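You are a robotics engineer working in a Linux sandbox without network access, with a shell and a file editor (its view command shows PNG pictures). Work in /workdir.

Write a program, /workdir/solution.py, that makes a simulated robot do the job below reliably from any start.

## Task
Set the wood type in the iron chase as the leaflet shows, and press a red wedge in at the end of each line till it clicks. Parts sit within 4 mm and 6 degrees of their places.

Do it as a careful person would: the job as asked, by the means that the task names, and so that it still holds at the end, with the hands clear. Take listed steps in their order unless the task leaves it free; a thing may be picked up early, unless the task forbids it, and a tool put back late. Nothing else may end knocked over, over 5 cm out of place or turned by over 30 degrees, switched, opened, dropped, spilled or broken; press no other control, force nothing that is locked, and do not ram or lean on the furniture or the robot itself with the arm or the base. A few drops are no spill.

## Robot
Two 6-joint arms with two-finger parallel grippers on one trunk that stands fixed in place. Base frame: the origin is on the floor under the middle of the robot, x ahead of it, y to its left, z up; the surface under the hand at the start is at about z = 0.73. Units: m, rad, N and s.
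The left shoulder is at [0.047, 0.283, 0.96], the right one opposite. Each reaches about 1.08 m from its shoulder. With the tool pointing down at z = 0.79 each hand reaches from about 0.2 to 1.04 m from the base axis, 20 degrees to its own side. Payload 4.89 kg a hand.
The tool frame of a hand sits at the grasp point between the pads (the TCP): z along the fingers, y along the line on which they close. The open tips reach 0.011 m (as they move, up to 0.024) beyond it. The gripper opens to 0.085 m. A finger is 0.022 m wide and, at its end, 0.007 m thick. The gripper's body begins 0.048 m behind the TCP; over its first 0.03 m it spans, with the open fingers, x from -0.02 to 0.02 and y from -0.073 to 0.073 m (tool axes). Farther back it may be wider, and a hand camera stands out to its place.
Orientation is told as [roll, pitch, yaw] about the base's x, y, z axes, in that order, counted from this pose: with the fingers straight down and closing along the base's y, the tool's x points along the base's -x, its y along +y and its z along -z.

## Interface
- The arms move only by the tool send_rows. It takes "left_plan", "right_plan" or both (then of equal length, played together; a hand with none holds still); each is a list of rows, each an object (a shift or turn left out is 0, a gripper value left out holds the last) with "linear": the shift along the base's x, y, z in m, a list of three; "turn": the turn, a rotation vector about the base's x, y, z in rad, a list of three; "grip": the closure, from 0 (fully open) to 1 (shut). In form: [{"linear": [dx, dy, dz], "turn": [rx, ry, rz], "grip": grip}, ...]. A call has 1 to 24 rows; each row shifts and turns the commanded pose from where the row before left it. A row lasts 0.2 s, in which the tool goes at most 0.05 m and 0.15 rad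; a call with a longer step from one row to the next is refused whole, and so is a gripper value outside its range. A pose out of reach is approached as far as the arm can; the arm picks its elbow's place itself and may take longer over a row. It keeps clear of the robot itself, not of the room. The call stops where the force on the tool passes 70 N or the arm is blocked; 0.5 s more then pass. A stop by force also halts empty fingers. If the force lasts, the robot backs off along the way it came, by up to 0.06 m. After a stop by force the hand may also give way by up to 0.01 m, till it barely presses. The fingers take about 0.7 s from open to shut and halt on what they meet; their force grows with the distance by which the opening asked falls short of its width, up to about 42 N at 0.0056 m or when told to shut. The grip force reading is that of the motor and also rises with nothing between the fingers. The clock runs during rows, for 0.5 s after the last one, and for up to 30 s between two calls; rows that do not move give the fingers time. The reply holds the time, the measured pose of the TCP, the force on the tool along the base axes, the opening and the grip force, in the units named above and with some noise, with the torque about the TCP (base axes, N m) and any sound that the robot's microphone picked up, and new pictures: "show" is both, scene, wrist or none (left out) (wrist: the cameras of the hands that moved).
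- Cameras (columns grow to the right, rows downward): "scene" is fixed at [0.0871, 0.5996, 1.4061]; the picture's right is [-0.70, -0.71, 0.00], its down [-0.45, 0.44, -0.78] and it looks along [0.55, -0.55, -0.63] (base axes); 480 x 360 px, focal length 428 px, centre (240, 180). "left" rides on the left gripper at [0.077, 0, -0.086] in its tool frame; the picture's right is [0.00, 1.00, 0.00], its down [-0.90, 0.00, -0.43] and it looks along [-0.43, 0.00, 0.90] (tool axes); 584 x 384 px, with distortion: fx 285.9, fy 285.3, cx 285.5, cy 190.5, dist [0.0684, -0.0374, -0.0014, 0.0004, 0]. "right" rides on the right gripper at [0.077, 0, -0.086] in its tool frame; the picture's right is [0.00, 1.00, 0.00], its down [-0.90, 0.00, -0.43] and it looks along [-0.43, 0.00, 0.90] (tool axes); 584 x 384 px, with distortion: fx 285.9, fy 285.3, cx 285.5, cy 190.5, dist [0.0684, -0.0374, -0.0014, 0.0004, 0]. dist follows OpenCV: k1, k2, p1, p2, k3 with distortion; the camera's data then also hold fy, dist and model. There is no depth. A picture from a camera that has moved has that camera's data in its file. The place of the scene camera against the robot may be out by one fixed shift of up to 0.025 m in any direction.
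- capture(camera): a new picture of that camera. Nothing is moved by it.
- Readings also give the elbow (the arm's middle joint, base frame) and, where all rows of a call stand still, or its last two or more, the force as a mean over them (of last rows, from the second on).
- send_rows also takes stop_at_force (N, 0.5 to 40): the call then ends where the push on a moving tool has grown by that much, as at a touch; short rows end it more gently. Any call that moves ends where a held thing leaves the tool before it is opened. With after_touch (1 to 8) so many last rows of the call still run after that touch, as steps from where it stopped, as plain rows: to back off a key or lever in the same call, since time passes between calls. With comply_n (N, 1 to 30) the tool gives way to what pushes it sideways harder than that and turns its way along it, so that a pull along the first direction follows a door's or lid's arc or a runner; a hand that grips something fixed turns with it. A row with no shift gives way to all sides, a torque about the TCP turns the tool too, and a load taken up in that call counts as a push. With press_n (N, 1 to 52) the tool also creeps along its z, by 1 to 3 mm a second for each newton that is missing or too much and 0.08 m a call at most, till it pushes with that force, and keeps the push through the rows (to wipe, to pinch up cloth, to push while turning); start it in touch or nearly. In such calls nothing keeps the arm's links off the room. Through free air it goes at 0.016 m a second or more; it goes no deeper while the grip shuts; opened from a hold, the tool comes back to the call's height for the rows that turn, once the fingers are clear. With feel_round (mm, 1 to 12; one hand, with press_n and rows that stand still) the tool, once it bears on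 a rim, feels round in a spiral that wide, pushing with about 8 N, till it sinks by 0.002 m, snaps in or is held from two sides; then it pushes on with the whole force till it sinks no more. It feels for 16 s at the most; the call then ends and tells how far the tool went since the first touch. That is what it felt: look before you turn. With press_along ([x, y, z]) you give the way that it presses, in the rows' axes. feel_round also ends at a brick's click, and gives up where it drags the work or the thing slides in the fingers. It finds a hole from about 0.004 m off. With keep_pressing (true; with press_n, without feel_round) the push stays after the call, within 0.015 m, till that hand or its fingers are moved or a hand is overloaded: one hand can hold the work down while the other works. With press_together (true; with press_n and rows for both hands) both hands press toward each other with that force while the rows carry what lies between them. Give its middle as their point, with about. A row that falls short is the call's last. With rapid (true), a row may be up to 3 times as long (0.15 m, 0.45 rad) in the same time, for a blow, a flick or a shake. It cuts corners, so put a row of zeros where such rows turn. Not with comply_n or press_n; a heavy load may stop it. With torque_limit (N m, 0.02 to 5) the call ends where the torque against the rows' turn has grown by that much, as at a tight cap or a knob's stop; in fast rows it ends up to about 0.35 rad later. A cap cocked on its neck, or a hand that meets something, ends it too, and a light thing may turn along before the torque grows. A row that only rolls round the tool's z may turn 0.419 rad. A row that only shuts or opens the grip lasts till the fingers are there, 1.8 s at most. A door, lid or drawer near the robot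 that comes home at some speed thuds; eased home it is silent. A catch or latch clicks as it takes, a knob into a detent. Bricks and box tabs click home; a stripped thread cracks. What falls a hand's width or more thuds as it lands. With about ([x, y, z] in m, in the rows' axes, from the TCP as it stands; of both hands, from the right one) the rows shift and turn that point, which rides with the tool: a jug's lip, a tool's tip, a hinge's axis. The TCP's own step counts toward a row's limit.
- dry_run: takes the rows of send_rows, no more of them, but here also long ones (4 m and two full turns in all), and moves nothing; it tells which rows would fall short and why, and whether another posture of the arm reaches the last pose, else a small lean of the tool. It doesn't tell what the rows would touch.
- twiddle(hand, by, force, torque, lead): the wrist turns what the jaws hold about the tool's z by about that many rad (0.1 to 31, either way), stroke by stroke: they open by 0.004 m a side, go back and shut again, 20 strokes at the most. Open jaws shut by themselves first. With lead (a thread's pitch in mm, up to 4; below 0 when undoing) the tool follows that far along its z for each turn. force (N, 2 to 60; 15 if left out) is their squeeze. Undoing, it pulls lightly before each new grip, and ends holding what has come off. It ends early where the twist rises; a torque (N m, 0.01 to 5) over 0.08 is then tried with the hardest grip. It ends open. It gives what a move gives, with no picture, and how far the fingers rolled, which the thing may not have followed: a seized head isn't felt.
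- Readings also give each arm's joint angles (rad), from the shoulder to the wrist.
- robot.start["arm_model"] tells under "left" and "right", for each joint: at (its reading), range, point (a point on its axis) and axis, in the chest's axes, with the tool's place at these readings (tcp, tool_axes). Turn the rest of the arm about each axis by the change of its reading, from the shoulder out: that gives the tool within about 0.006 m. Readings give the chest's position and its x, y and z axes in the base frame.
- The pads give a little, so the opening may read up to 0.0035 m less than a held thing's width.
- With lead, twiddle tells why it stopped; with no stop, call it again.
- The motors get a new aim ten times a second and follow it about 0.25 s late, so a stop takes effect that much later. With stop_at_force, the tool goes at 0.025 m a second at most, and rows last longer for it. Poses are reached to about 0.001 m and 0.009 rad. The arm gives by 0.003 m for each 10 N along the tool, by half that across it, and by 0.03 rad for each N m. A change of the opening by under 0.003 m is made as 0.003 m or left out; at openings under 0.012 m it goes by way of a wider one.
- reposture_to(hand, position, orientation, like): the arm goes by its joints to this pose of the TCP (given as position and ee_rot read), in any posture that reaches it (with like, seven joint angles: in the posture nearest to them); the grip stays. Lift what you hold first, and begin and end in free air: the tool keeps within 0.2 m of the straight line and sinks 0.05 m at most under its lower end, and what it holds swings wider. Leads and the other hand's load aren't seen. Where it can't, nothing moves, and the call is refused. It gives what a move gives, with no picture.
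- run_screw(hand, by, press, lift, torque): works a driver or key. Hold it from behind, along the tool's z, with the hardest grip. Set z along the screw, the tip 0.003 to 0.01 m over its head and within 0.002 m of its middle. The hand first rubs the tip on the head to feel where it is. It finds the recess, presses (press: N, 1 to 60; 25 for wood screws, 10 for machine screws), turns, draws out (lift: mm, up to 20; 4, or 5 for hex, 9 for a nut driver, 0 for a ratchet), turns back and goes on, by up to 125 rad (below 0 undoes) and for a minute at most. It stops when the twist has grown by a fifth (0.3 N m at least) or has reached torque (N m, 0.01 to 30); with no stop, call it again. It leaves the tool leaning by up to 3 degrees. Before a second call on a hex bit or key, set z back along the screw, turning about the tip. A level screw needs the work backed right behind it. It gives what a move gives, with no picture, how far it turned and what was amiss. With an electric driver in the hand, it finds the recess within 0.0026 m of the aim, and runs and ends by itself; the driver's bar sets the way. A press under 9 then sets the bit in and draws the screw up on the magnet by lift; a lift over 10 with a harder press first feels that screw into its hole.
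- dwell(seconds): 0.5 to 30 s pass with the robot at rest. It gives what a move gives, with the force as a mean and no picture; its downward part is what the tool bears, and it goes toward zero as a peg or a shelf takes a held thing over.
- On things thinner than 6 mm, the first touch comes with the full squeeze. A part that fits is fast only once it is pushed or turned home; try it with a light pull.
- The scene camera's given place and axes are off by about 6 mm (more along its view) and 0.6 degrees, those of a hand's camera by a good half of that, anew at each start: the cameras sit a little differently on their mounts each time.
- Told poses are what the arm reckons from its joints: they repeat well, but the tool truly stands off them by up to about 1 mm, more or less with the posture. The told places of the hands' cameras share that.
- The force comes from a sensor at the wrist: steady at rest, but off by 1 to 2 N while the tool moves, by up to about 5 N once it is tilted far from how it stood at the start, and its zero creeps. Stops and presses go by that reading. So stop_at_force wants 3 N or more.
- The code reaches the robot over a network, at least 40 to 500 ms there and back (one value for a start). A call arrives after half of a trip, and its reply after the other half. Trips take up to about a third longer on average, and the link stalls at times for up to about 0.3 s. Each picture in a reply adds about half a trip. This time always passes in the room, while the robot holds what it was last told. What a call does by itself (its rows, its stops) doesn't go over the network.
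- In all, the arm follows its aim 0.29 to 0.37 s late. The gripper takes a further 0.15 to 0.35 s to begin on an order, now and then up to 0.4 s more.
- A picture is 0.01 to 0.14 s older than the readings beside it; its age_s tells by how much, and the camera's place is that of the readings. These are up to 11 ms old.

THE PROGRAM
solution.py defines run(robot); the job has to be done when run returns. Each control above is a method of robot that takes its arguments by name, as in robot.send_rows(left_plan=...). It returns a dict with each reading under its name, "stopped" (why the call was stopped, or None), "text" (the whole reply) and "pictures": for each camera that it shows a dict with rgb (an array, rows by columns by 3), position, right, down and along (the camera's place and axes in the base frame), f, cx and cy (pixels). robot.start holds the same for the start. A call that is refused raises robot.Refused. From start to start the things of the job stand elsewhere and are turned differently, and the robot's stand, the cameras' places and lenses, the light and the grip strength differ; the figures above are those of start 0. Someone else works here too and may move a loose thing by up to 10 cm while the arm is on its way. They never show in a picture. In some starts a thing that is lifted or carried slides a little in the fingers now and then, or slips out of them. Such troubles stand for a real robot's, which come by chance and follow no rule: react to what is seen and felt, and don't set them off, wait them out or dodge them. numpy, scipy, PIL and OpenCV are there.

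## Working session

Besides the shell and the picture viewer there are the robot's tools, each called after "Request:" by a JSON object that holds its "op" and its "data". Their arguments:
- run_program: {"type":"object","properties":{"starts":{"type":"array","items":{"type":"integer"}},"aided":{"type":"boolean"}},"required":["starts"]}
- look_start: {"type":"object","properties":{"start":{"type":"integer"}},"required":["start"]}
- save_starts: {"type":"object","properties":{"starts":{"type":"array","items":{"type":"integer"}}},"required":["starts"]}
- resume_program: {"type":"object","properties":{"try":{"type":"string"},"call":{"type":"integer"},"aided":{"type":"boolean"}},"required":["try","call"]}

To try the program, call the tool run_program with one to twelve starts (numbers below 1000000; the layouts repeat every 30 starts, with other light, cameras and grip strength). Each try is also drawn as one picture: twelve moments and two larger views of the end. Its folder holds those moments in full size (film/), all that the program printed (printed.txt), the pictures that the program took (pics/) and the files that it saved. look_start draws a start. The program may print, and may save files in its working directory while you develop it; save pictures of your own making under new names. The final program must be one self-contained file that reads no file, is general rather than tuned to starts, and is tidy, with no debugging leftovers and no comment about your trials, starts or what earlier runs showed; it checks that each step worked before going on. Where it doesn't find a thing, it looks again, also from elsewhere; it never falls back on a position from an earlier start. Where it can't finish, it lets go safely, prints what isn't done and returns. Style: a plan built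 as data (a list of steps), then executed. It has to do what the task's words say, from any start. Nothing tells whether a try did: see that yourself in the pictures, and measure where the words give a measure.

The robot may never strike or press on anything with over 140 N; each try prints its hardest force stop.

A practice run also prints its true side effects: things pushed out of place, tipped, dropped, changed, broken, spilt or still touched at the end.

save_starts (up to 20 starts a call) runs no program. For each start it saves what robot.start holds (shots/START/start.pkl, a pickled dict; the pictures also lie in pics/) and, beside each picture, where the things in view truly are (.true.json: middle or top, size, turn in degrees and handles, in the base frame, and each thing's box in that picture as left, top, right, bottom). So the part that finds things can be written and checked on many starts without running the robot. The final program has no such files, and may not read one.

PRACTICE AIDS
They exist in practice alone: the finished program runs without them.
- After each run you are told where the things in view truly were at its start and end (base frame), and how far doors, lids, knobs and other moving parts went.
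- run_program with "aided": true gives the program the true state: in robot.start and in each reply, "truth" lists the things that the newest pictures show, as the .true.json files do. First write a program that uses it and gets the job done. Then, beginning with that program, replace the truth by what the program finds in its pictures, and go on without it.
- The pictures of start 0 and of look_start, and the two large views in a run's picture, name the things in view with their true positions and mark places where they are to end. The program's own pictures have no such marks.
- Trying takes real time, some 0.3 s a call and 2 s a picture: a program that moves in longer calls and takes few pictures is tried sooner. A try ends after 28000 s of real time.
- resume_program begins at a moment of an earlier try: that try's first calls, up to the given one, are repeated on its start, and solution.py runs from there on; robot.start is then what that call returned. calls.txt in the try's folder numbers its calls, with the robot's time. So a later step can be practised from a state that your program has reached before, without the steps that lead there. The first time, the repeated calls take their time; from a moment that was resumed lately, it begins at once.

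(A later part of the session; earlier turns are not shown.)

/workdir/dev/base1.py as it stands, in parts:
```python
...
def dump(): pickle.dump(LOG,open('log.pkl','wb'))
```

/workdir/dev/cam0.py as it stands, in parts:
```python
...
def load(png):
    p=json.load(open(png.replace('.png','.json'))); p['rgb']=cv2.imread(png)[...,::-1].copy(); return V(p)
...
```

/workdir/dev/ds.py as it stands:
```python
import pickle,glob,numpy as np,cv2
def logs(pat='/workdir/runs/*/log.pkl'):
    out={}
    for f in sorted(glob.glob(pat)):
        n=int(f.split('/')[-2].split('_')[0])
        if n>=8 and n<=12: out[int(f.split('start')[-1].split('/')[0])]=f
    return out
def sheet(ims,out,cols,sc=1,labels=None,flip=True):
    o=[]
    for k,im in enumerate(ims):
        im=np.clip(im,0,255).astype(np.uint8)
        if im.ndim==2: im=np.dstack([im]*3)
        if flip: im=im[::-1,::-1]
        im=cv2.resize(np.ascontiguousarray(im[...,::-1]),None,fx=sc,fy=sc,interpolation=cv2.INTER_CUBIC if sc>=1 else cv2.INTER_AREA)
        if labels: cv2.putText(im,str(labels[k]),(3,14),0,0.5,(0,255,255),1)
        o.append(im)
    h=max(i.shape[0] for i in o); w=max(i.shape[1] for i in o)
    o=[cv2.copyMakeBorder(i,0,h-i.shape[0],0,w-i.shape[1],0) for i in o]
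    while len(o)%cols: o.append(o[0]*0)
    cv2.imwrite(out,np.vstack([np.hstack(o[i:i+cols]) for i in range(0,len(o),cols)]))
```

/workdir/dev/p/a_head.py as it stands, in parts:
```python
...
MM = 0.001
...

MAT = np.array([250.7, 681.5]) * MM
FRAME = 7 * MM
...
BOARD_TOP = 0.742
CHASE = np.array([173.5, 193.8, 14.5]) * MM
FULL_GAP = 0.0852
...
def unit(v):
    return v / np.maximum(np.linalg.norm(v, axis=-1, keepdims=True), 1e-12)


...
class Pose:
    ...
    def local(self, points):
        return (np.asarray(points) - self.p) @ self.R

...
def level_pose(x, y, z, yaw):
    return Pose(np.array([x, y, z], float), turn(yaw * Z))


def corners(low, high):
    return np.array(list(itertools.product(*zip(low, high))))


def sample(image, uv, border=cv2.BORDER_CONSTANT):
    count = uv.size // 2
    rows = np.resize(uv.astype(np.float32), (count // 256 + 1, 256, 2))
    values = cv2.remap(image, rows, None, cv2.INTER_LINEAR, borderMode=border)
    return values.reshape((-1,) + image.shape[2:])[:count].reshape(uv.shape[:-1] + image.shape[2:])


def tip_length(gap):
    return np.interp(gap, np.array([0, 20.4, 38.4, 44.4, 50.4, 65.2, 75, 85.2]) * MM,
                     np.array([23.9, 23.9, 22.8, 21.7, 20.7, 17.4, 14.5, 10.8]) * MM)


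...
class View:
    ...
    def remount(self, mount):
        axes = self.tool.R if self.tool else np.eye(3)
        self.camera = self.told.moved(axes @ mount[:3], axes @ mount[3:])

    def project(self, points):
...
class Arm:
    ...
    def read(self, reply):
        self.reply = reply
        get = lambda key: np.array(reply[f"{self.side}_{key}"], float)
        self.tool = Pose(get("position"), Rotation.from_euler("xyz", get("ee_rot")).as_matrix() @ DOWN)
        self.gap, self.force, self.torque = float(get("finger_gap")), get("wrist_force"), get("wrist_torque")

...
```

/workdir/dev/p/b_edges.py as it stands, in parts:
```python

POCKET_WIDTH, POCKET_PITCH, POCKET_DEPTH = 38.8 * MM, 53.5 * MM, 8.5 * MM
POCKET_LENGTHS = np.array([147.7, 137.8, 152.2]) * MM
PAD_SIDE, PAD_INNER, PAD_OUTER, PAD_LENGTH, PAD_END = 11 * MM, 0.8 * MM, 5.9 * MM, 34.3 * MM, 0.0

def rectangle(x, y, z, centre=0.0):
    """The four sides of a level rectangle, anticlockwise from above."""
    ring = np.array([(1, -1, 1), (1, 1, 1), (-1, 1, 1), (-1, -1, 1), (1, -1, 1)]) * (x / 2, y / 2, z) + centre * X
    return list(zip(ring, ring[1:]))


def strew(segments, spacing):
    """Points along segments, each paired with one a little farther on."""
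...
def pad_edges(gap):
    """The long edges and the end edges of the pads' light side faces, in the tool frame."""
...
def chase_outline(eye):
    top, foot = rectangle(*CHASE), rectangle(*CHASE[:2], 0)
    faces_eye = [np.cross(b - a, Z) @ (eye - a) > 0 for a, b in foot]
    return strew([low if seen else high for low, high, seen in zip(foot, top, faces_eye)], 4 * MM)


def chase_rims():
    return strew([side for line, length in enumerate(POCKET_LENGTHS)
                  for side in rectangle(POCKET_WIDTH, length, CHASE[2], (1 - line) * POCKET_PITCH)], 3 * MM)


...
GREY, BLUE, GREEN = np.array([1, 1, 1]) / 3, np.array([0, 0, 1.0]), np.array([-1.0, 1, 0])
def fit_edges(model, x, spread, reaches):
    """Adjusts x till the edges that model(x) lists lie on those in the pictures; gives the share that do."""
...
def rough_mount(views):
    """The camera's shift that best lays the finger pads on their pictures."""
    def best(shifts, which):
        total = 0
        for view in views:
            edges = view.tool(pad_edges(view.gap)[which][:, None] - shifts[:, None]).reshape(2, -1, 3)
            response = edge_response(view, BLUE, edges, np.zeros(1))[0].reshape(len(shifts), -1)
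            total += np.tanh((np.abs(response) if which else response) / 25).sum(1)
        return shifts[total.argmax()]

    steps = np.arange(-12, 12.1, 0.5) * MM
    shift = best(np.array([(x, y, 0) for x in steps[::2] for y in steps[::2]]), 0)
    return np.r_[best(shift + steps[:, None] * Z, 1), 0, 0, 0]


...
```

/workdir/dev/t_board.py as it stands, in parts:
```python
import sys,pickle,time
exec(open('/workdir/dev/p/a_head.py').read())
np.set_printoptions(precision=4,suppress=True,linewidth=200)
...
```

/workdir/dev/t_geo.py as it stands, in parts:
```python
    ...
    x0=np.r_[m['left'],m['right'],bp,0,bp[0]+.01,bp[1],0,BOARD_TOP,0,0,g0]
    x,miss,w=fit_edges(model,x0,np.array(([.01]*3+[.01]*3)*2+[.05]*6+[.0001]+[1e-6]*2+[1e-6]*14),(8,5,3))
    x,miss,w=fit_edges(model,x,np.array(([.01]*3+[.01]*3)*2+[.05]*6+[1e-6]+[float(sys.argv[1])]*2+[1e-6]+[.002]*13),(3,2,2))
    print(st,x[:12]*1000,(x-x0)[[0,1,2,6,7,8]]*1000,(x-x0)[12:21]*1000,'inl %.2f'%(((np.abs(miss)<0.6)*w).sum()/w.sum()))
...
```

```bash
cd /workdir/dev/p && python3 - <<'E'
s=open('a_head.py').read()
s=s.replace("[250.7, 681.5]","[253.7, 683.8]").replace("[173.5, 193.8, 14.5]","[175.6, 195.8, 15.6]")
open('a_head.py','w').write(s)
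s=open('b_edges.py').read()
s=s.replace("38.8 * MM, 53.5 * MM, 8.5 * MM","38.8 * MM, 54 * MM, 9.5 * MM").replace("[147.7, 137.8, 152.2]","[149.1, 139.1, 153.5]").replace("11 * MM, 0.8 * MM, 5.9 * MM, 34.3 * MM, 0.0","11 * MM, 1.5 * MM, 6.6 * MM, 34.3 * MM, -2.6 * MM")
open('b_edges.py','w').write(s)
s=open('../t_geo.py').read()
s=s.replace("[.05]*6+[.0001]","[.05]*6+[.00001]").replace("+[1e-6]+[.002]*13","+[.002]*14")
open('../t_geo.py','w').write(s)
E
time python3 ../t_geo.py 1e-6
```

```text
0 [ 5.06 -1.94 -0.58  5.6  -0.53 -2.56  0.51 -3.53 -0.87  0.16 -1.11  1.7 ] [ 0.06  0.06 -0.08  0.51  0.47 -0.87] [ 0.15 -0.33  0.32 -0.05 -0.27 -0.27 -0.   -0.   -0.  ] inl 0.86
7 [-1.92 -2.83  3.83 -1.56 -4.2  -5.24 -1.8  -0.26 -0.42  4.65 -4.89 -0.96] [ 0.08 -0.83 -0.17  0.2   0.74  0.08] [ 0.45 -0.45  0.15  0.17 -0.25 -0.38 -0.   -0.   -0.  ] inl 0.87
1 [-0.96  0.46  1.11 -0.12 -2.97  3.32 -2.77  1.48 -2.18 -8.9   0.07 -0.87] [ 1.04  0.46 -1.39  0.23 -0.52 -0.68] [ 0.07 -0.17  0.59 -0.21  0.02  0.72 -0.   -0.   -0.  ] inl 0.83
10 [ 0.77 -2.36 -7.78 -5.78 -0.68 -5.61  0.56 -2.26 -2.18 -0.01 -3.75  2.01] [ 0.77 -1.36 -1.78  0.56 -0.26 -0.68] [-0.38 -0.81 -0.66 -0.48 -0.87 -1.21 -0.01 -0.   -0.  ] inl 0.83
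12 [ 0.36  1.45 -4.45 -1.14  7.56 -3.96  0.2   1.89  2.04  2.09 -2.61  3.22] [-0.64 -0.55 -0.95  0.2   0.89 -0.46] [ 0.67  0.1  -1.23  0.35 -0.28 -1.66 -0.    0.   -0.  ] inl 0.82
13 [-3.69 -1.36  0.76 -0.3  -7.62 -3.66 -2.38 -1.78  0.9   0.2  -1.7  -3.15] [ 0.31 -0.36  0.76 -0.38 -0.78  0.9 ] [ 0.49 -0.43  0.51  0.18 -0.24  0.23 -0.   -0.   -0.  ] inl 0.79
16 [ 3.57 -0.64  6.53 -1.32 -2.25  2.48 -0.13  0.31  2.47  5.86 -1.79 -3.97] [ 0.57  0.36 -0.47 -0.13  0.31  0.47] [-0.03  0.29  0.29 -0.11  0.41  0.08 -0.    0.   -0.  ] inl 0.82
17 [ 4.15  2.86 -3.96 -1.08 -7.83  1.   -0.7   3.12 -2.49 -6.3  -6.5  -6.64] [ 1.15 -0.14  0.04  1.3  -0.88 -0.49] [-0.27 -0.01  0.34 -0.52 -0.02  0.6  -0.   -0.   -0.  ] inl 0.84
24 [ 3.06  1.05 -8.75 -3.98  0.43  6.55 -0.89 -1.98  7.52  6.26  2.58 -4.33] [ 0.06  0.05 -0.75  0.11  0.02 -0.48] [-0.12  0.42 -0.27 -0.3   0.36 -0.73 -0.   -0.   -0.  ] inl 0.80
28 [-0.92 -0.17  7.89  4.21  0.78 -4.88 -5.42 -2.29  0.92 -5.98  2.53 -0.48] [ 0.08 -0.17 -0.61 -0.42 -0.29 -0.08] [-0.03  0.11  0.84 -0.35  0.07  1.06  0.   -0.   -0.  ] inl 0.84
3 [  1.45  -0.51   3.83  -8.08  -0.5   -3.45  -3.21   0.1   -1.8    4.24 -11.93  -5.57] [ 0.45 -0.51 -1.17  0.79  0.1   1.2 ] [-0.43 -0.77  0.21 -0.55 -0.68 -0.2  -0.   -0.   -0.  ] inl 0.77
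5 [-4.12  3.5   9.68 -1.85  4.01  0.59 -3.31  2.73  2.19  2.36  0.53  1.78] [-0.12 -0.5  -1.82 -0.31  0.73 -0.81] [ 0.57 -0.14 -0.45  0.16 -0.43 -0.48 -0.   -0.   -0.  ] inl 0.78
8 [ 3.35 -1.32  1.11 -3.96 -9.08 -4.73 -1.96 -0.82  0.02  7.49 -0.44 -3.54] [ 0.35 -0.32  0.61  0.04  0.18 -0.48] [ 0.13  0.01  0.01 -0.09  0.04 -0.46 -0.   -0.   -0.  ] inl 0.87
9 [  0.38  -3.41  -8.61   0.98   1.91 -10.98   0.3    0.95  -5.44  -3.27  -3.31  -2.05] [-0.62 -0.41 -0.11  0.3  -0.05 -0.94] [ 1.14 -0.25 -1.08  0.84 -0.41 -1.48 -0.   -0.   -0.  ] inl 0.86
mean [  0.75  -0.37   0.04  -1.31  -1.5   -2.22  -1.5   -0.17   0.05   0.63  -2.31  -1.63 734.17 142.68  -0.03 743.93 142.68  -0.3  742.    -0.    -0.    11.14   1.46   6.59  -3.2  253.71 683.86 175.78 195.89  15.7   38.81
  53.97 149.2  139.11 153.62]
std [ 2.77  1.98  5.84  3.45  4.48  4.35  1.72  1.97  2.96  4.92  3.65  2.94 62.82 58.46  0.6  62.84 58.42  0.78  0.    0.    0.    0.31  0.14  0.15  0.42  0.14  0.23  0.18  0.16  0.23  0.12  0.04  0.15  0.14  0.16]
real	1m27.861s
user	1m34.062s
sys	0m0.612s
```

```bash
cd /workdir/dev/p && python3 - <<'E'
s=open('a_head.py').read()
s=s.replace("[253.7, 683.8]","[253.7, 683.9]").replace("[175.6, 195.8, 15.6]","[175.8, 195.9, 15.7]")
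open('a_head.py','w').write(s)
s=open('b_edges.py').read()
s=s.replace("[149.1, 139.1, 153.5]","[149.2, 139.1, 153.6]").replace("11 * MM, 1.5 * MM, 6.6 * MM, 34.3 * MM, -2.6 * MM","11.1 * MM, 1.46 * MM, 6.6 * MM, 34.3 * MM, -3.2 * MM")
s=s.replace("""    steps = np.arange(-12, 12.1, 0.5) * MM
    shift = best(np.array([(x, y, 0) for x in steps[::2] for y in steps[::2]]), 0)
""","""    steps = np.arange(-20, 20.1, 0.5) * MM
    shift = best(np.array([(x, y, 0) for x in steps[12:-12:2] for y in steps[12:-12:2]]), 0)
""")
open('b_edges.py','w').write(s)
E
cat > ../t_cal.py <<'E'
import sys,pickle,time
sys.path.insert(0,'/workdir/dev')
from ds import *
for f in ('a_head','b_edges'): exec(open(f'/workdir/dev/p/{f}.py').read())
np.set_printoptions(precision=2,suppress=True,linewidth=220)
def mk(e):
    v=View(e['pic'],None,Pose(e['p'],e['R']),e['gap']); v.side=e['side']; v.tag=e['tag']; return v
out={}
for st,f in logs().items():
    D=pickle.load(open(f,'rb'))
    vs=[mk(e) for e in D['log']]
    sv=[v for v in vs if v.tag in ('survey','overview')]
    m={s:rough_mount([v for v in sv if v.side==s][:6]) for s in ('left','right')}
    bp=np.round((D['board'][0][:2]-(0.734,0.125))/0.05)*0.05+(0.734,0.125)
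    outl={v:chase_outline(v.camera.p-(bp[0]+.01,bp[1],0.742)) for v in sv}
    pads={v:[v.tool(e) for e in pad_edges(v.gap)] for v in sv}
    R_=chase_rims(); M_=strew(rectangle(*MAT,0),0.006)
    def model(x):
        b=level_pose(x[12],x[13],x[18],x[14]); c=level_pose(x[15],x[16],x[18],x[17])
        rims=c(R_); mat=b(M_)
        items=[]
        for v in sv:
            v.remount(x[:6] if v.side=='left' else x[6:12])
            items+=[(v,pads[v][0],BLUE,True,False,2),(v,pads[v][1],BLUE,False,False,2),(v,mat,GREEN,True,True,.3),(v,c(outl[v]),-GREEN,True,True,.3),(v,rims,GREY,False,True,.3)]
        return items
    x0=np.r_[m['left'],m['right'],bp,0,bp[0]+.01,bp[1],0,BOARD_TOP]
    x,miss,w=fit_edges(model,x0,np.array(([.01]*3+[.01]*3)*2+[.05]*6+[float(sys.argv[1])]),(8,5,3,2,2))
    print(st,x[:12]*1000,(x-x0)[12:]*1000,'inl %.2f'%(((np.abs(miss)<0.6)*w).sum()/w.sum()))
    out[st]=x
pickle.dump(out,open('/workdir/dev/cal.pkl','wb'))
E
time python3 ../t_cal.py 0.003; python3 ../t_cal.py 0.0001 | head -3
```

```text
0 [ 4.94 -1.94 -0.49  5.04 -0.93 -2.68  0.34 -3.41 -1.16 -0.27 -0.6   2.5 ] [ 0.38 -0.34  0.27  0.18 -0.11 -0.72 -0.06] inl 0.90
7 [-1.82 -2.78  3.88 -0.76 -4.45 -5.3  -1.74 -0.17 -0.23  4.84 -5.03 -0.37] [ 0.45 -0.51 -0.25  0.14 -0.41 -0.27 -0.05] inl 0.87
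1 [-1.11  0.43  1.44  0.2  -3.1   3.21 -3.02  1.57 -1.98 -8.7   0.64 -0.28] [ 0.27 -0.2   0.42 -0.   -0.07  0.14 -0.34] inl 0.87
10 [ 0.47 -2.45 -7.07 -6.64 -0.89 -5.56  0.31 -2.3  -1.64 -0.47 -3.9   1.96] [ 0.   -0.67 -0.71 -0.19 -0.72 -0.95 -0.69] inl 0.89
12 [ 0.51  1.49 -4.41 -0.61  7.14 -3.95  0.43  1.91  1.86  2.88 -3.07  3.19] [ 0.5  -0.1  -1.04  0.27 -0.43 -1.62  0.25] inl 0.89
13 [-3.69 -1.33  0.45 -0.78 -8.04 -3.49 -2.33 -1.76  0.73  0.82 -2.37 -3.39] [ 0.57 -0.4   0.31  0.37 -0.28  0.05  0.27] inl 0.85
16 [ 3.32 -0.5   6.33  0.52 -2.14  2.84 -0.24  0.36  2.2   6.65 -1.98 -3.91] [ 0.28  0.02  0.17 -0.    0.04 -0.04  0.12] inl 0.90
17 [ 3.71  2.88 -3.8  -0.52 -7.78  1.09 -1.12  3.17 -2.51 -5.85 -6.24 -6.14] [ 0.18 -0.21  0.   -0.05 -0.18 -0.05 -0.16] inl 0.90
24 [ 2.86  1.17 -8.58 -1.88  0.64  6.15 -1.06 -1.95  7.22  7.26  2.78 -4.55] [ 0.21 -0.17  0.4  -0.15  0.09 -0.29 -0.41] inl 0.87
28 [-1.01 -0.29  7.86  3.53  1.01 -5.77 -5.4  -2.32  0.67 -5.95  2.19 -0.98] [ 0.02  0.08  1.74 -0.2   0.2   1.33  0.14] inl 0.85
3 [  1.15  -0.33   3.91  -8.34  -0.53  -1.55  -3.23  -0.06  -1.95   2.95 -11.22  -4.58] [-0.11 -0.62 -0.74 -0.38 -0.66 -1.93 -0.5 ] inl 0.85
5 [-3.75  3.49  9.8  -1.9   3.66  0.51 -3.03  2.67  2.47  1.68  0.2   1.98] [ 0.27 -0.1  -0.3   0.   -0.4   0.03  0.01] inl 0.89
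8 [ 3.47 -1.37  1.28 -4.14 -8.77 -4.68 -1.87 -0.79  0.11  7.45  0.16 -3.41] [-0.01 -0.1  -0.02 -0.29  0.13 -0.36 -0.4 ] inl 0.91
9 [  0.69  -3.5   -8.92  -0.17   2.79 -10.77   0.62   0.97  -5.58  -3.49  -2.41  -1.9 ] [ 0.68 -0.09 -1.1   0.37 -0.26 -1.77 -0.19] inl 0.91
0 [ 4.94 -1.94 -0.51  5.03 -0.98 -2.69  0.35 -3.41 -1.18 -0.24 -0.65  2.49] [ 0.38 -0.34  0.28  0.18 -0.11 -0.72 -0.01] inl 0.90
7 [-1.82 -2.78  3.87 -0.75 -4.47 -5.31 -1.73 -0.17 -0.23  4.83 -5.1  -0.37] [ 0.45 -0.51 -0.25  0.13 -0.41 -0.29 -0.01] inl 0.87
1 [-1.05  0.43  1.36  0.14 -3.43  3.44 -2.89  1.6  -2.13 -8.56  0.15 -0.53] [ 0.23 -0.2   0.45 -0.08 -0.07  0.16 -0.06] inl 0.87
real	0m17.357s
user	0m19.996s
sys	0m0.461s
```

```bash
cd /workdir/dev && cat > lib.py <<'E'
import sys,pickle,time,glob
sys.path.insert(0,'/workdir/dev')
from ds import *
for f in sorted(glob.glob('/workdir/dev/p/*.py')): exec(compile(open(f).read(),f,'exec'))
np.set_printoptions(precision=2,suppress=True,linewidth=220)
CAL=pickle.load(open('/workdir/dev/cal.pkl','rb'))
def load(st):
    D=pickle.load(open(logs()[st],'rb')); x=CAL[st]; vs=[]
    for e in D['log']:
        v=View(e['pic'],x[:6] if e['side']=='left' else x[6:12],Pose(e['p'],e['R']),e['gap']); v.side=e['side']; v.tag=e['tag']; v.truth=e['truth'] or []; vs.append(v)
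    return vs,level_pose(x[12],x[13],x[18],x[14]),level_pose(x[15],x[16],x[18],x[17])
E
cat > t_gl.py <<'E'
from lib import *
acc={}
g=np.arange(-22,22.01,0.2)*MM
grid=np.stack(np.broadcast_arrays(g[None,:],-g[:,None],0.0115),-1)
for st in logs():
    vs,b,c=load(st)
    for v in vs[2:]:
        T=[t for t in v.truth if t['tilt']<1 and 'letter' in t['name']]
        T.append(dict(name='letter e block',centre=[b.p[0]+0.02,b.p[1]+0.223,0.754],yaw=-91))
        for t in T:
            P=level_pose(*t['centre'][:2],t['centre'][2]-0.0005,np.radians(t['yaw']))
            d=v.camera.p-P.p; r=np.linalg.norm(d)
            if d[2]/r<0.9 or r>0.26: continue
            uv=v.project(P(grid))
            if sample(v.free,uv).min()<0.99: continue
            im=sample(v.rgb,uv); im=im/np.percentile(im[...,0],95)*220
            a=acc.setdefault(t['name'][7].upper(),[0,0]); w=(0.2/r)**3; a[0]=a[0]+im*w; a[1]+=w
ims=[];lab=[]
for k,(a,w) in sorted(acc.items()):
    im=cv2.resize((a/w).astype(np.float32),None,fx=2,fy=2)
    for i in range(-20,21,5):
        u=int((i+22)*10+1); im[u,::4]=(0,255,255); im[::4,u]=(0,255,255)
    ims.append(im); lab.append(f'{k} {w:.0f}')
sheet(ims,'/workdir/tmp/a.png',4,1,lab,flip=False)
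E
python3 t_gl.py
```

```text
(no output)
```

View /workdir/tmp/a.png

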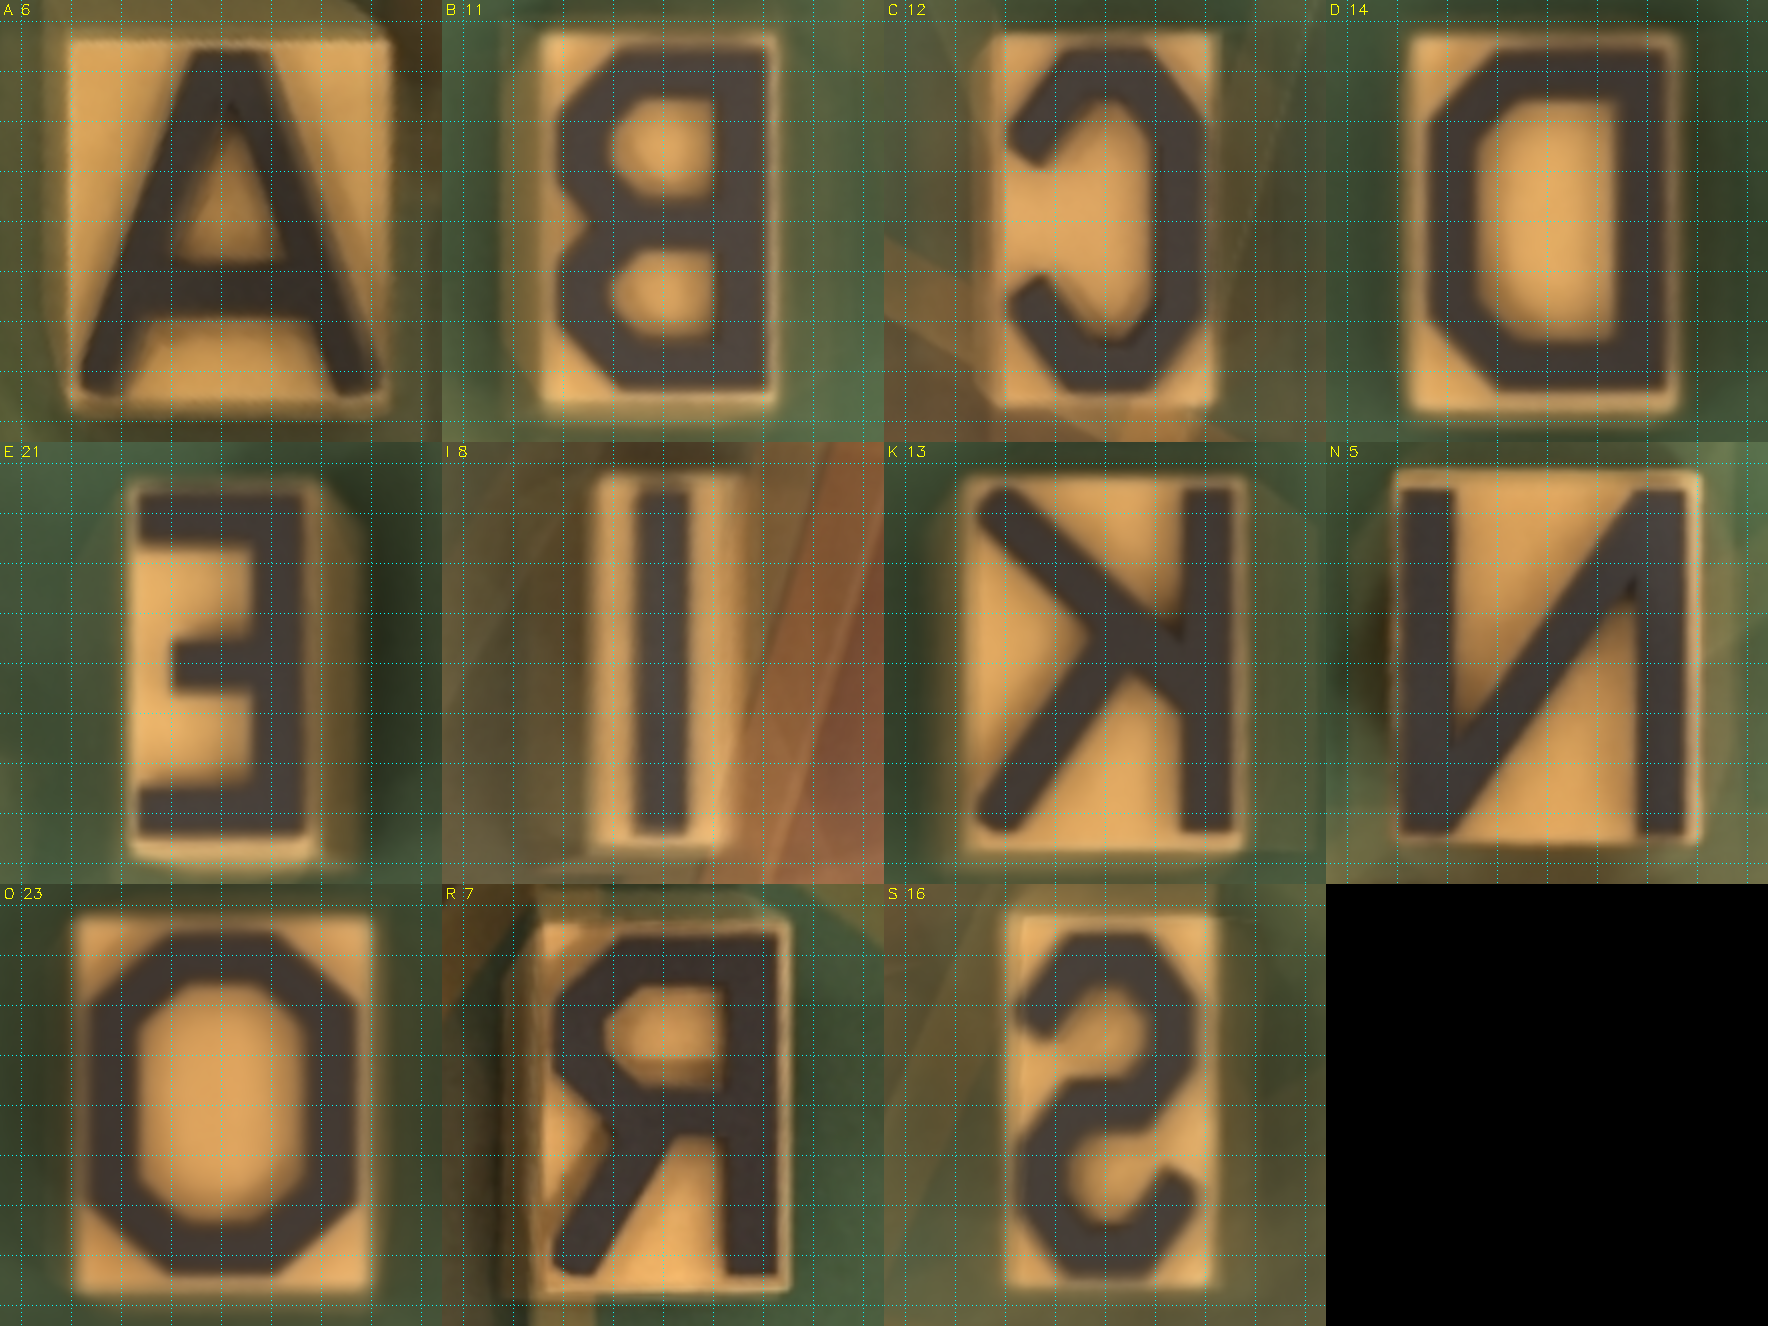

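```bash
cd /workdir/dev/p && cat > c_parts.py <<'E'

LENGTH, STROKE, RELIEF = 38 * MM, 5.3 * MM, 3 * MM
WEDGE = "wedge"
# Width of each block and the middle lines of its mirrored letter, in mm, seen from above.
LETTERS = {
    "A": (33, [(-12, -14.8, -1.4, 14.6, 1.4, 14.6, 12, -14.8), (-9, -7, 9, -7)]),
    "B": (24, [(8, 0, -3.5, 0, -8, 4.7, -8, 9.7, -3.3, 14.6, 8, 14.6, 8, -14.6, -3.3, -14.6, -8, -9.7, -8, -4.7, -3.5, 0)]),
    "C": (22, [(-7.2, 8, -2.4, 14.6, 2.4, 14.6, 7.2, 8, 7.2, -8, 2.4, -14.6, -2.4, -14.6, -7.2, -8)]),
    "D": (27, [(9.6, 14.6, -3.8, 14.6, -9.6, 8.8, -9.6, -8.8, -3.8, -14.6, 9.6, -14.6, 9.6, 14.6)]),
    "E": (19, [(-6, 14.6, 5.7, 14.6, 5.7, -14.6, -6, -14.6), (5.7, 0, -2.5, 0)]),
    "I": (14, [(0, 14.8, 0, -14.8)]),
    "K": (28, [(10.2, 14.8, 10.2, -14.8), (-10.3, 14.8, 10, -3), (2, 3.5, -10.3, -14.8)]),
    "N": (32, [(-11.8, 14.8, -11.8, -14.8, 11.8, 14.8, 11.8, -14.8)]),
    "O": (30, [(4.5, 14.6, 10.8, 8.8, 10.8, -8.8, 4.5, -14.6, -4.5, -14.6, -10.8, -8.8, -10.8, 8.8, -4.5, 14.6, 4.5, 14.6)]),
    "R": (26, [(8.8, -14.8, 8.8, 14.6, -3, 14.6, -8.7, 9.2, -8.7, 4.4, -3.3, -0.8, 8.8, -0.8), (-0.5, -1, -8.7, -14.6)]),
    "S": (21, [(-6.6, 9, -2.8, 14.6, 2.8, 14.6, 6.6, 9.3, 6.6, 5.2, 2.8, 0, -2.8, 0, -6.6, -5.2, -6.6, -9.3,
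                -2.8, -14.6, 2.8, -14.6, 6.6, -9)]),
}
WOOD, INK, RED = range(3)


def miss_distance(vertices, directions, eye, rays):
    """How far rays pass outside a convex body with edges along the given directions; negative inside."""
    worst = -np.inf
    for direction in directions:
        normal = unit(rays @ np.cross(direction, np.eye(3)).astype(np.float32))
        heights = (vertices - eye).astype(np.float32) @ np.swapaxes(normal, -1, -2)
        worst = np.maximum(worst, np.maximum(heights.min(-2), -heights.max(-2)))
    return worst


class Shape:
    """A letter block or the wedge, about its middle: x across, y along, z up."""

    def __init__(self, name):
        self.name, self.directions, self.glyph = name, np.eye(3), None
        if name == WEDGE:
            self.half = np.array([18 * MM, LENGTH, 20 * MM]) / 2
            (w, l, h), cut = self.half, np.array([2.5, 3]) * MM
            section = [(w, h), (w, cut[1] - h), (w - cut[0], -h)]
            self.vertices = np.array([(side * x, end * l, z) for x, z in section for side in (1, -1) for end in (1, -1)])
            self.directions = np.r_[self.directions, unit(np.array([(cut[0], 0, cut[1]), (-cut[0], 0, cut[1])]))]
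        else:
            width, strokes = LETTERS[name]
            self.half = np.array([width * MM, LENGTH, 23 * MM]) / 2
            self.vertices = corners(-self.half, self.half - RELIEF * Z)
            self.relief = np.array([self.half * (-1, -1, 1) - RELIEF * Z, self.half])
            lines = np.full((241, 241), 255, np.uint8)
            cv2.polylines(lines, [np.round(np.reshape(s, (-1, 2)) * 5 + 120).astype(np.int32) for s in strokes], False, 0)
            self.glyph = cv2.distanceTransform(lines, cv2.DIST_L2, cv2.DIST_MASK_PRECISE) * np.float32(0.2 * MM) - STROKE / 2
        self.symmetric = name in ("I", "N", "O", "S", WEDGE)

    def paint(self, eye, rays, blur):
        """Shares of wood, ink and red along rays (..., n, 3) from eyes (..., 1, 3), all in the shape's frame."""
        def cover(distance):
            return np.clip(0.5 - distance / np.float32(blur), 0, 1)

        eye, rays = eye.astype(np.float32), rays.astype(np.float32)
        body = cover(miss_distance(self.vertices, self.directions, eye, rays))
        if self.glyph is None:
            return np.stack([0 * body, 0 * body, body], -1)
        low, high = ((side.astype(np.float32) - eye) / np.where(rays == 0, 1e-9, rays) for side in self.relief)
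        enter, leave = np.minimum(low, high).max(-1), np.maximum(low, high).min(-1)
        nearest = np.inf
        for t in (0.02, 0.25, 0.5, 0.75, 0.98):
            spot = eye[..., :2] + (enter + t * (leave - enter))[..., None] * rays[..., :2]
            nearest = np.minimum(nearest, sample(self.glyph, spot / (0.2 * MM) + 120, cv2.BORDER_REPLICATE))
        ink = cover(np.maximum(nearest, miss_distance(corners(*self.relief), self.directions, eye, rays)))
        ink = ink * (1 - body * (eye[..., 2] < self.relief[0, 2]))
        return np.stack([body * (1 - ink), ink, 0 * body], -1)


SHAPES = {name: Shape(name) for name in [*LETTERS, WEDGE]}


def ray_grid(eye, centre, radius, pitch):
    """Points on a disc that faces the eye."""
    ahead = unit(centre - eye)
    side = unit(np.cross(ahead, (0.6, 0.8, 0.01)))
    steps = np.arange(-int(radius / pitch), int(radius / pitch) + 1) * pitch
    a, b = np.meshgrid(steps, steps)
    inside = np.hypot(a, b) <= radius
    return centre + a[inside, None] * side + b[inside, None] * np.cross(ahead, side)
E
cat > ../t_col.py <<'E'
from lib import *
rows=[]
for st in logs():
    vs,b,c=load(st)
    for v in vs[2:]:
        col={}
        def add(k,pts):
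            uv=v.project(pts); ok=sample(v.free,uv)>0.99
            if k=='pad': ok[:]=True
            col.setdefault(k,[]).append(sample(v.rgb,uv)[ok])
        for t in v.truth:
            if t['tilt']>1 or 'press' in t['name']: continue
            sh=SHAPES[WEDGE if 'wedge' in t['name'] else t['name'][7].upper()]
            z=0.742 if t['centre'][2]>0.748 else 0.73
            P=level_pose(*t['centre'][:2],z+sh.half[2],np.radians(t['yaw']))
            if np.linalg.norm(P.p-v.camera.p)>0.33: continue
            g=ray_grid(v.camera.p,P.p,0.028,0.0015)
            eye=P.local(v.camera.p); im=sh.paint(eye[None],unit(P.local(g)-eye),0.003)
            for k,n in enumerate(('wood','ink','red')): add(n,g[im[:,k]>0.99])
        rng=np.random.default_rng(0)
        p=rng.uniform(-1,1,(1500,3))*(0.12,0.335,0); add('mat',b(p[np.abs(p[:,1])>0.12]))
        add('frame',b(strew(rectangle(*(MAT+0.006),0),0.005)[0]))
        p=rng.uniform(-1,1,(2000,3))*(0.15,0.42,0)-(0.05,0,0.012); add('table',b(p[(p[:,0]<-0.145)|(np.abs(p[:,1])>0.365)]))
        add('chase',c(strew(rectangle(0.054,0.175,CHASE[2]),0.003)[0]))
        tip=tip_length(v.gap); add('pad',v.tool([(PAD_SIDE,s*(v.gap/2+0.004),tip-z*MM) for s in (1,-1) for z in range(8,30)]))
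        add('finger',v.tool([(0.0,s*(v.gap/2+0.02),tip-z*MM) for s in (1,-1) for z in range(40,50)]))
        rows.append((st,v.side,v.tag,{k:np.concatenate(a) for k,a in col.items()}))
pickle.dump(rows,open('/workdir/dev/col.pkl','wb'))
K=('pad','chase','ink','mat','frame','wood','table','red')
print(K)
for st in logs():
  for side in ('left','right'):
    s=f'{st:2d} {side[0]} '
    for k in K:
        a=[r[3][k] for r in rows if r[0]==st and r[1]==side and k in r[3]]
        a=np.concatenate(a) if a else np.zeros((0,3))
        if len(a): m=np.median(a,0); s+='|%4d %5.2f %5.2f'%(m[1],np.log(m[0]/m[1]),np.log(m[2]/m[1]))
        else: s+='|'+' '*16
    print(s)
E
cd ..; python3 t_col.py
```

```text
('pad', 'chase', 'ink', 'mat', 'frame', 'wood', 'table', 'red')
 0 l | 114  0.09 -0.12|  54  0.08 -0.11|  43  0.13 -0.15|  89 -0.18 -0.34| 121  0.33 -0.76| 100  0.28 -0.56|  79  0.52 -0.49|  56  1.12 -0.21
 0 r | 138  0.04 -0.09|  63 -0.02 -0.05|  56  0.09 -0.12| 107 -0.22 -0.31| 138  0.28 -0.72| 128  0.22 -0.53|  88  0.46 -0.40|                
 7 l | 105  0.07 -0.08|  43  0.08 -0.08|  35  0.14 -0.11|  72 -0.19 -0.32|  97  0.33 -0.76|  95  0.26 -0.53|  55  0.56 -0.46|  48  1.12 -0.17
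 7 r | 141  0.03 -0.10|  61 -0.01 -0.01|  52  0.09 -0.15|  97 -0.18 -0.33| 134  0.28 -0.71| 110  0.23 -0.56|  88  0.46 -0.44|                
 1 l | 139  0.12 -0.16|  57  0.14 -0.18|  49  0.20 -0.21|  94 -0.12 -0.39| 121  0.38 -0.80| 121  0.32 -0.62|  84  0.56 -0.54|  57  1.16 -0.28
 1 r | 144  0.12 -0.16|  70  0.11 -0.16|  58  0.16 -0.16| 104 -0.15 -0.39| 138  0.36 -0.77| 137  0.29 -0.59|  86  0.54 -0.46|                
10 l | 158  0.08 -0.14|  62  0.12 -0.18|  58  0.16 -0.18| 102 -0.15 -0.38| 135  0.35 -0.80| 138  0.28 -0.59|  85  0.56 -0.56|                
10 r | 133  0.08 -0.16|  64  0.09 -0.16|  52  0.13 -0.18| 101 -0.16 -0.39| 126  0.34 -0.78| 132  0.26 -0.61|  83  0.51 -0.50|                
12 l | 126  0.10 -0.13|  58  0.11 -0.14|  51  0.17 -0.19| 105 -0.12 -0.37| 150  0.32 -0.77| 113  0.28 -0.56|  98  0.52 -0.48|  53  1.10 -0.26
12 r | 147  0.06 -0.12|  54  0.11 -0.17|  61  0.13 -0.12| 114 -0.16 -0.35| 141  0.32 -0.72| 134  0.28 -0.56|  98  0.50 -0.44|  40  0.89 -0.26
13 l | 130  0.09 -0.21|  57  0.10 -0.20|  53  0.18 -0.33|  97 -0.13 -0.43| 130  0.33 -0.81| 112  0.28 -0.65|  90  0.52 -0.57|  63  1.07 -0.33
13 r | 140  0.12 -0.18|  62  0.12 -0.18|  57  0.16 -0.21| 100 -0.14 -0.39| 135  0.36 -0.78| 121  0.29 -0.60|  84  0.53 -0.49|  25  1.12 -0.43
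16 l | 101  0.06 -0.09|  53  0.04 -0.07|  40  0.11 -0.11|  84 -0.18 -0.30| 108  0.33 -0.72|  97  0.25 -0.53|  72  0.50 -0.47|  46  1.08 -0.20
16 r | 110  0.12 -0.14|  57  0.04  0.00|  44  0.09 -0.03|  81 -0.13 -0.37| 112  0.36 -0.73| 105  0.31 -0.58|  70  0.55 -0.45|                
17 l | 152  0.12 -0.12|  58  0.15 -0.17|  52  0.18 -0.15| 100 -0.12 -0.37| 134  0.37 -0.81| 133  0.30 -0.58|  82  0.57 -0.53|  70  1.10 -0.25
17 r | 129  0.08 -0.11|  59  0.07 -0.06|  50  0.13 -0.13|  91 -0.16 -0.35| 125  0.33 -0.71| 121  0.26 -0.56|  82  0.49 -0.42|                
24 l | 123  0.08 -0.10|  50  0.10 -0.10|  44  0.14 -0.10|  84 -0.14 -0.31| 119  0.34 -0.71|  99  0.31 -0.52|  82  0.54 -0.45|  50  1.14 -0.21
24 r | 139  0.10 -0.10|  65  0.06 -0.01|  52  0.13 -0.09|  94 -0.17 -0.31| 123  0.34 -0.66| 128  0.29 -0.53|  77  0.54 -0.33|                
28 l | 146  0.10 -0.14|  54  0.15 -0.18|  45  0.19 -0.17|  87 -0.13 -0.38| 119  0.40 -0.84| 117  0.32 -0.58|  75  0.61 -0.54|                
28 r | 111  0.25 -0.23|  49  0.26 -0.22|  40  0.33 -0.23|  76  0.02 -0.47| 107  0.50 -0.83|  93  0.46 -0.68|  75  0.67 -0.53|                
 3 l |  98  0.16 -0.16|  51  0.11 -0.11|  38  0.21 -0.22|  86 -0.06 -0.38| 111  0.40 -0.78|  86  0.33 -0.61|  79  0.59 -0.53|  45  1.20 -0.28
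 3 r | 106  0.17 -0.17|  47  0.15 -0.13|  45  0.21 -0.16|  88 -0.12 -0.38| 107  0.41 -0.76| 104  0.36 -0.62|  73  0.56 -0.46|                
 5 l | 144  0.11 -0.13|  49  0.16 -0.18|  45  0.20 -0.18|  81 -0.09 -0.37| 109  0.40 -0.79| 116  0.32 -0.57|  69  0.60 -0.54|  58  1.18 -0.25
 5 r | 120  0.12 -0.14|  52  0.12 -0.14|  43  0.16 -0.15|  78 -0.13 -0.37| 105  0.38 -0.73| 108  0.30 -0.57|  66  0.55 -0.46|                
 8 l | 100  0.08 -0.13|  57 -0.03  0.01|  38  0.14 -0.16|  81 -0.14 -0.34| 111  0.32 -0.71|  99  0.26 -0.55|  70  0.49 -0.44|  48  1.09 -0.21
 8 r | 108  0.16 -0.15|  50  0.13 -0.12|  41  0.20 -0.15|  84 -0.14 -0.37| 103  0.42 -0.75| 102  0.33 -0.59|  67  0.58 -0.49|                
 9 l | 152  0.10 -0.21|  60  0.11 -0.21|  52  0.17 -0.22| 101 -0.14 -0.43| 140  0.37 -0.89| 134  0.29 -0.63|  83  0.56 -0.59|  66  1.14 -0.33
 9 r | 110  0.14 -0.22|  51  0.13 -0.21|  43  0.15 -0.22|  86 -0.14 -0.43| 110  0.37 -0.78| 108  0.32 -0.66|  72  0.57 -0.55|                
```

```bash
cd /workdir/dev && cat > t_col2.py <<'E'
from lib import *
rows=pickle.load(open('col.pkl','rb'))
ref={}
for st,side,tag,c in rows:
    if tag in('survey','overview'): ref.setdefault((st,side),[]).append(np.median(c['pad'],0))
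ref={k:np.median(np.array(v)/np.array(v)[:,1:2],0) for k,v in ref.items()}
K=('wood','ink','red','mat','frame','table','chase','finger')
cols=[(255,220,0),(255,255,255),(255,0,0),(0,255,0),(255,120,0),(200,60,200),(0,150,255),(0,0,255)]
A={k:np.concatenate([c[k]/ref[st,side] for st,side,tag,c in rows if k in c]) for k in K}
def plot(fx,fy,xr,yr,ks):
    im=np.zeros((600,600,3))
    for k,col in zip(K,cols):
        if k not in ks: continue
        h=np.histogram2d(fy(A[k]),fx(A[k]),bins=150,range=[yr,xr])[0][::-1]; h=cv2.resize(cv2.GaussianBlur(h/h.sum(),(0,0),0.8),(600,600))
        o=np.argsort(-h.ravel()); cs=np.cumsum(h.ravel()[o])/h.sum()
        for q,th in ((0.5,2),(0.9,1),(0.98,1)):
            lv=h.ravel()[o][np.searchsorted(cs,q)]
            cn,_=cv2.findContours((h>lv).astype(np.uint8),cv2.RETR_LIST,cv2.CHAIN_APPROX_NONE); cv2.drawContours(im,cn,-1,tuple(c*(0.6 if q>0.95 else 1) for c in col),th)
    for i in range(7):
        cv2.putText(im,'%.2f'%(xr[0]+i*(xr[1]-xr[0])/6),(i*100,595),0,0.45,(255,255,255)); cv2.putText(im,'%.2f'%(yr[0]+i*(yr[1]-yr[0])/6),(0,600-i*100),0,0.45,(255,255,255))
        im[::5,min(i*100,599)]=90; im[min(i*100,599),::5]=90
    return im
L=lambda a,i:np.log(a[:,i]+3)
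rg=lambda a:L(a,0)-L(a,1); bg=lambda a:L(a,2)-L(a,1); lum=lambda a:a[:,1]
ims=[plot(rg,bg,(-0.6,1.2),(-1.0,0.2),K),plot(rg,lum,(-0.6,1.2),(0,240),K),plot(bg,lum,(-1,0.2),(0,240),K)]
sheet(ims,'/workdir/tmp/a.png',3,1,flip=False)
E
python3 t_col2.py
```

```text
/workdir/dev/t_col2.py:14: RuntimeWarning: invalid value encountered in divide
  h=np.histogram2d(fy(A[k]),fx(A[k]),bins=150,range=[yr,xr])[0][::-1]; h=cv2.resize(cv2.GaussianBlur(h/h.sum(),(0,0),0.8),(600,600))
```

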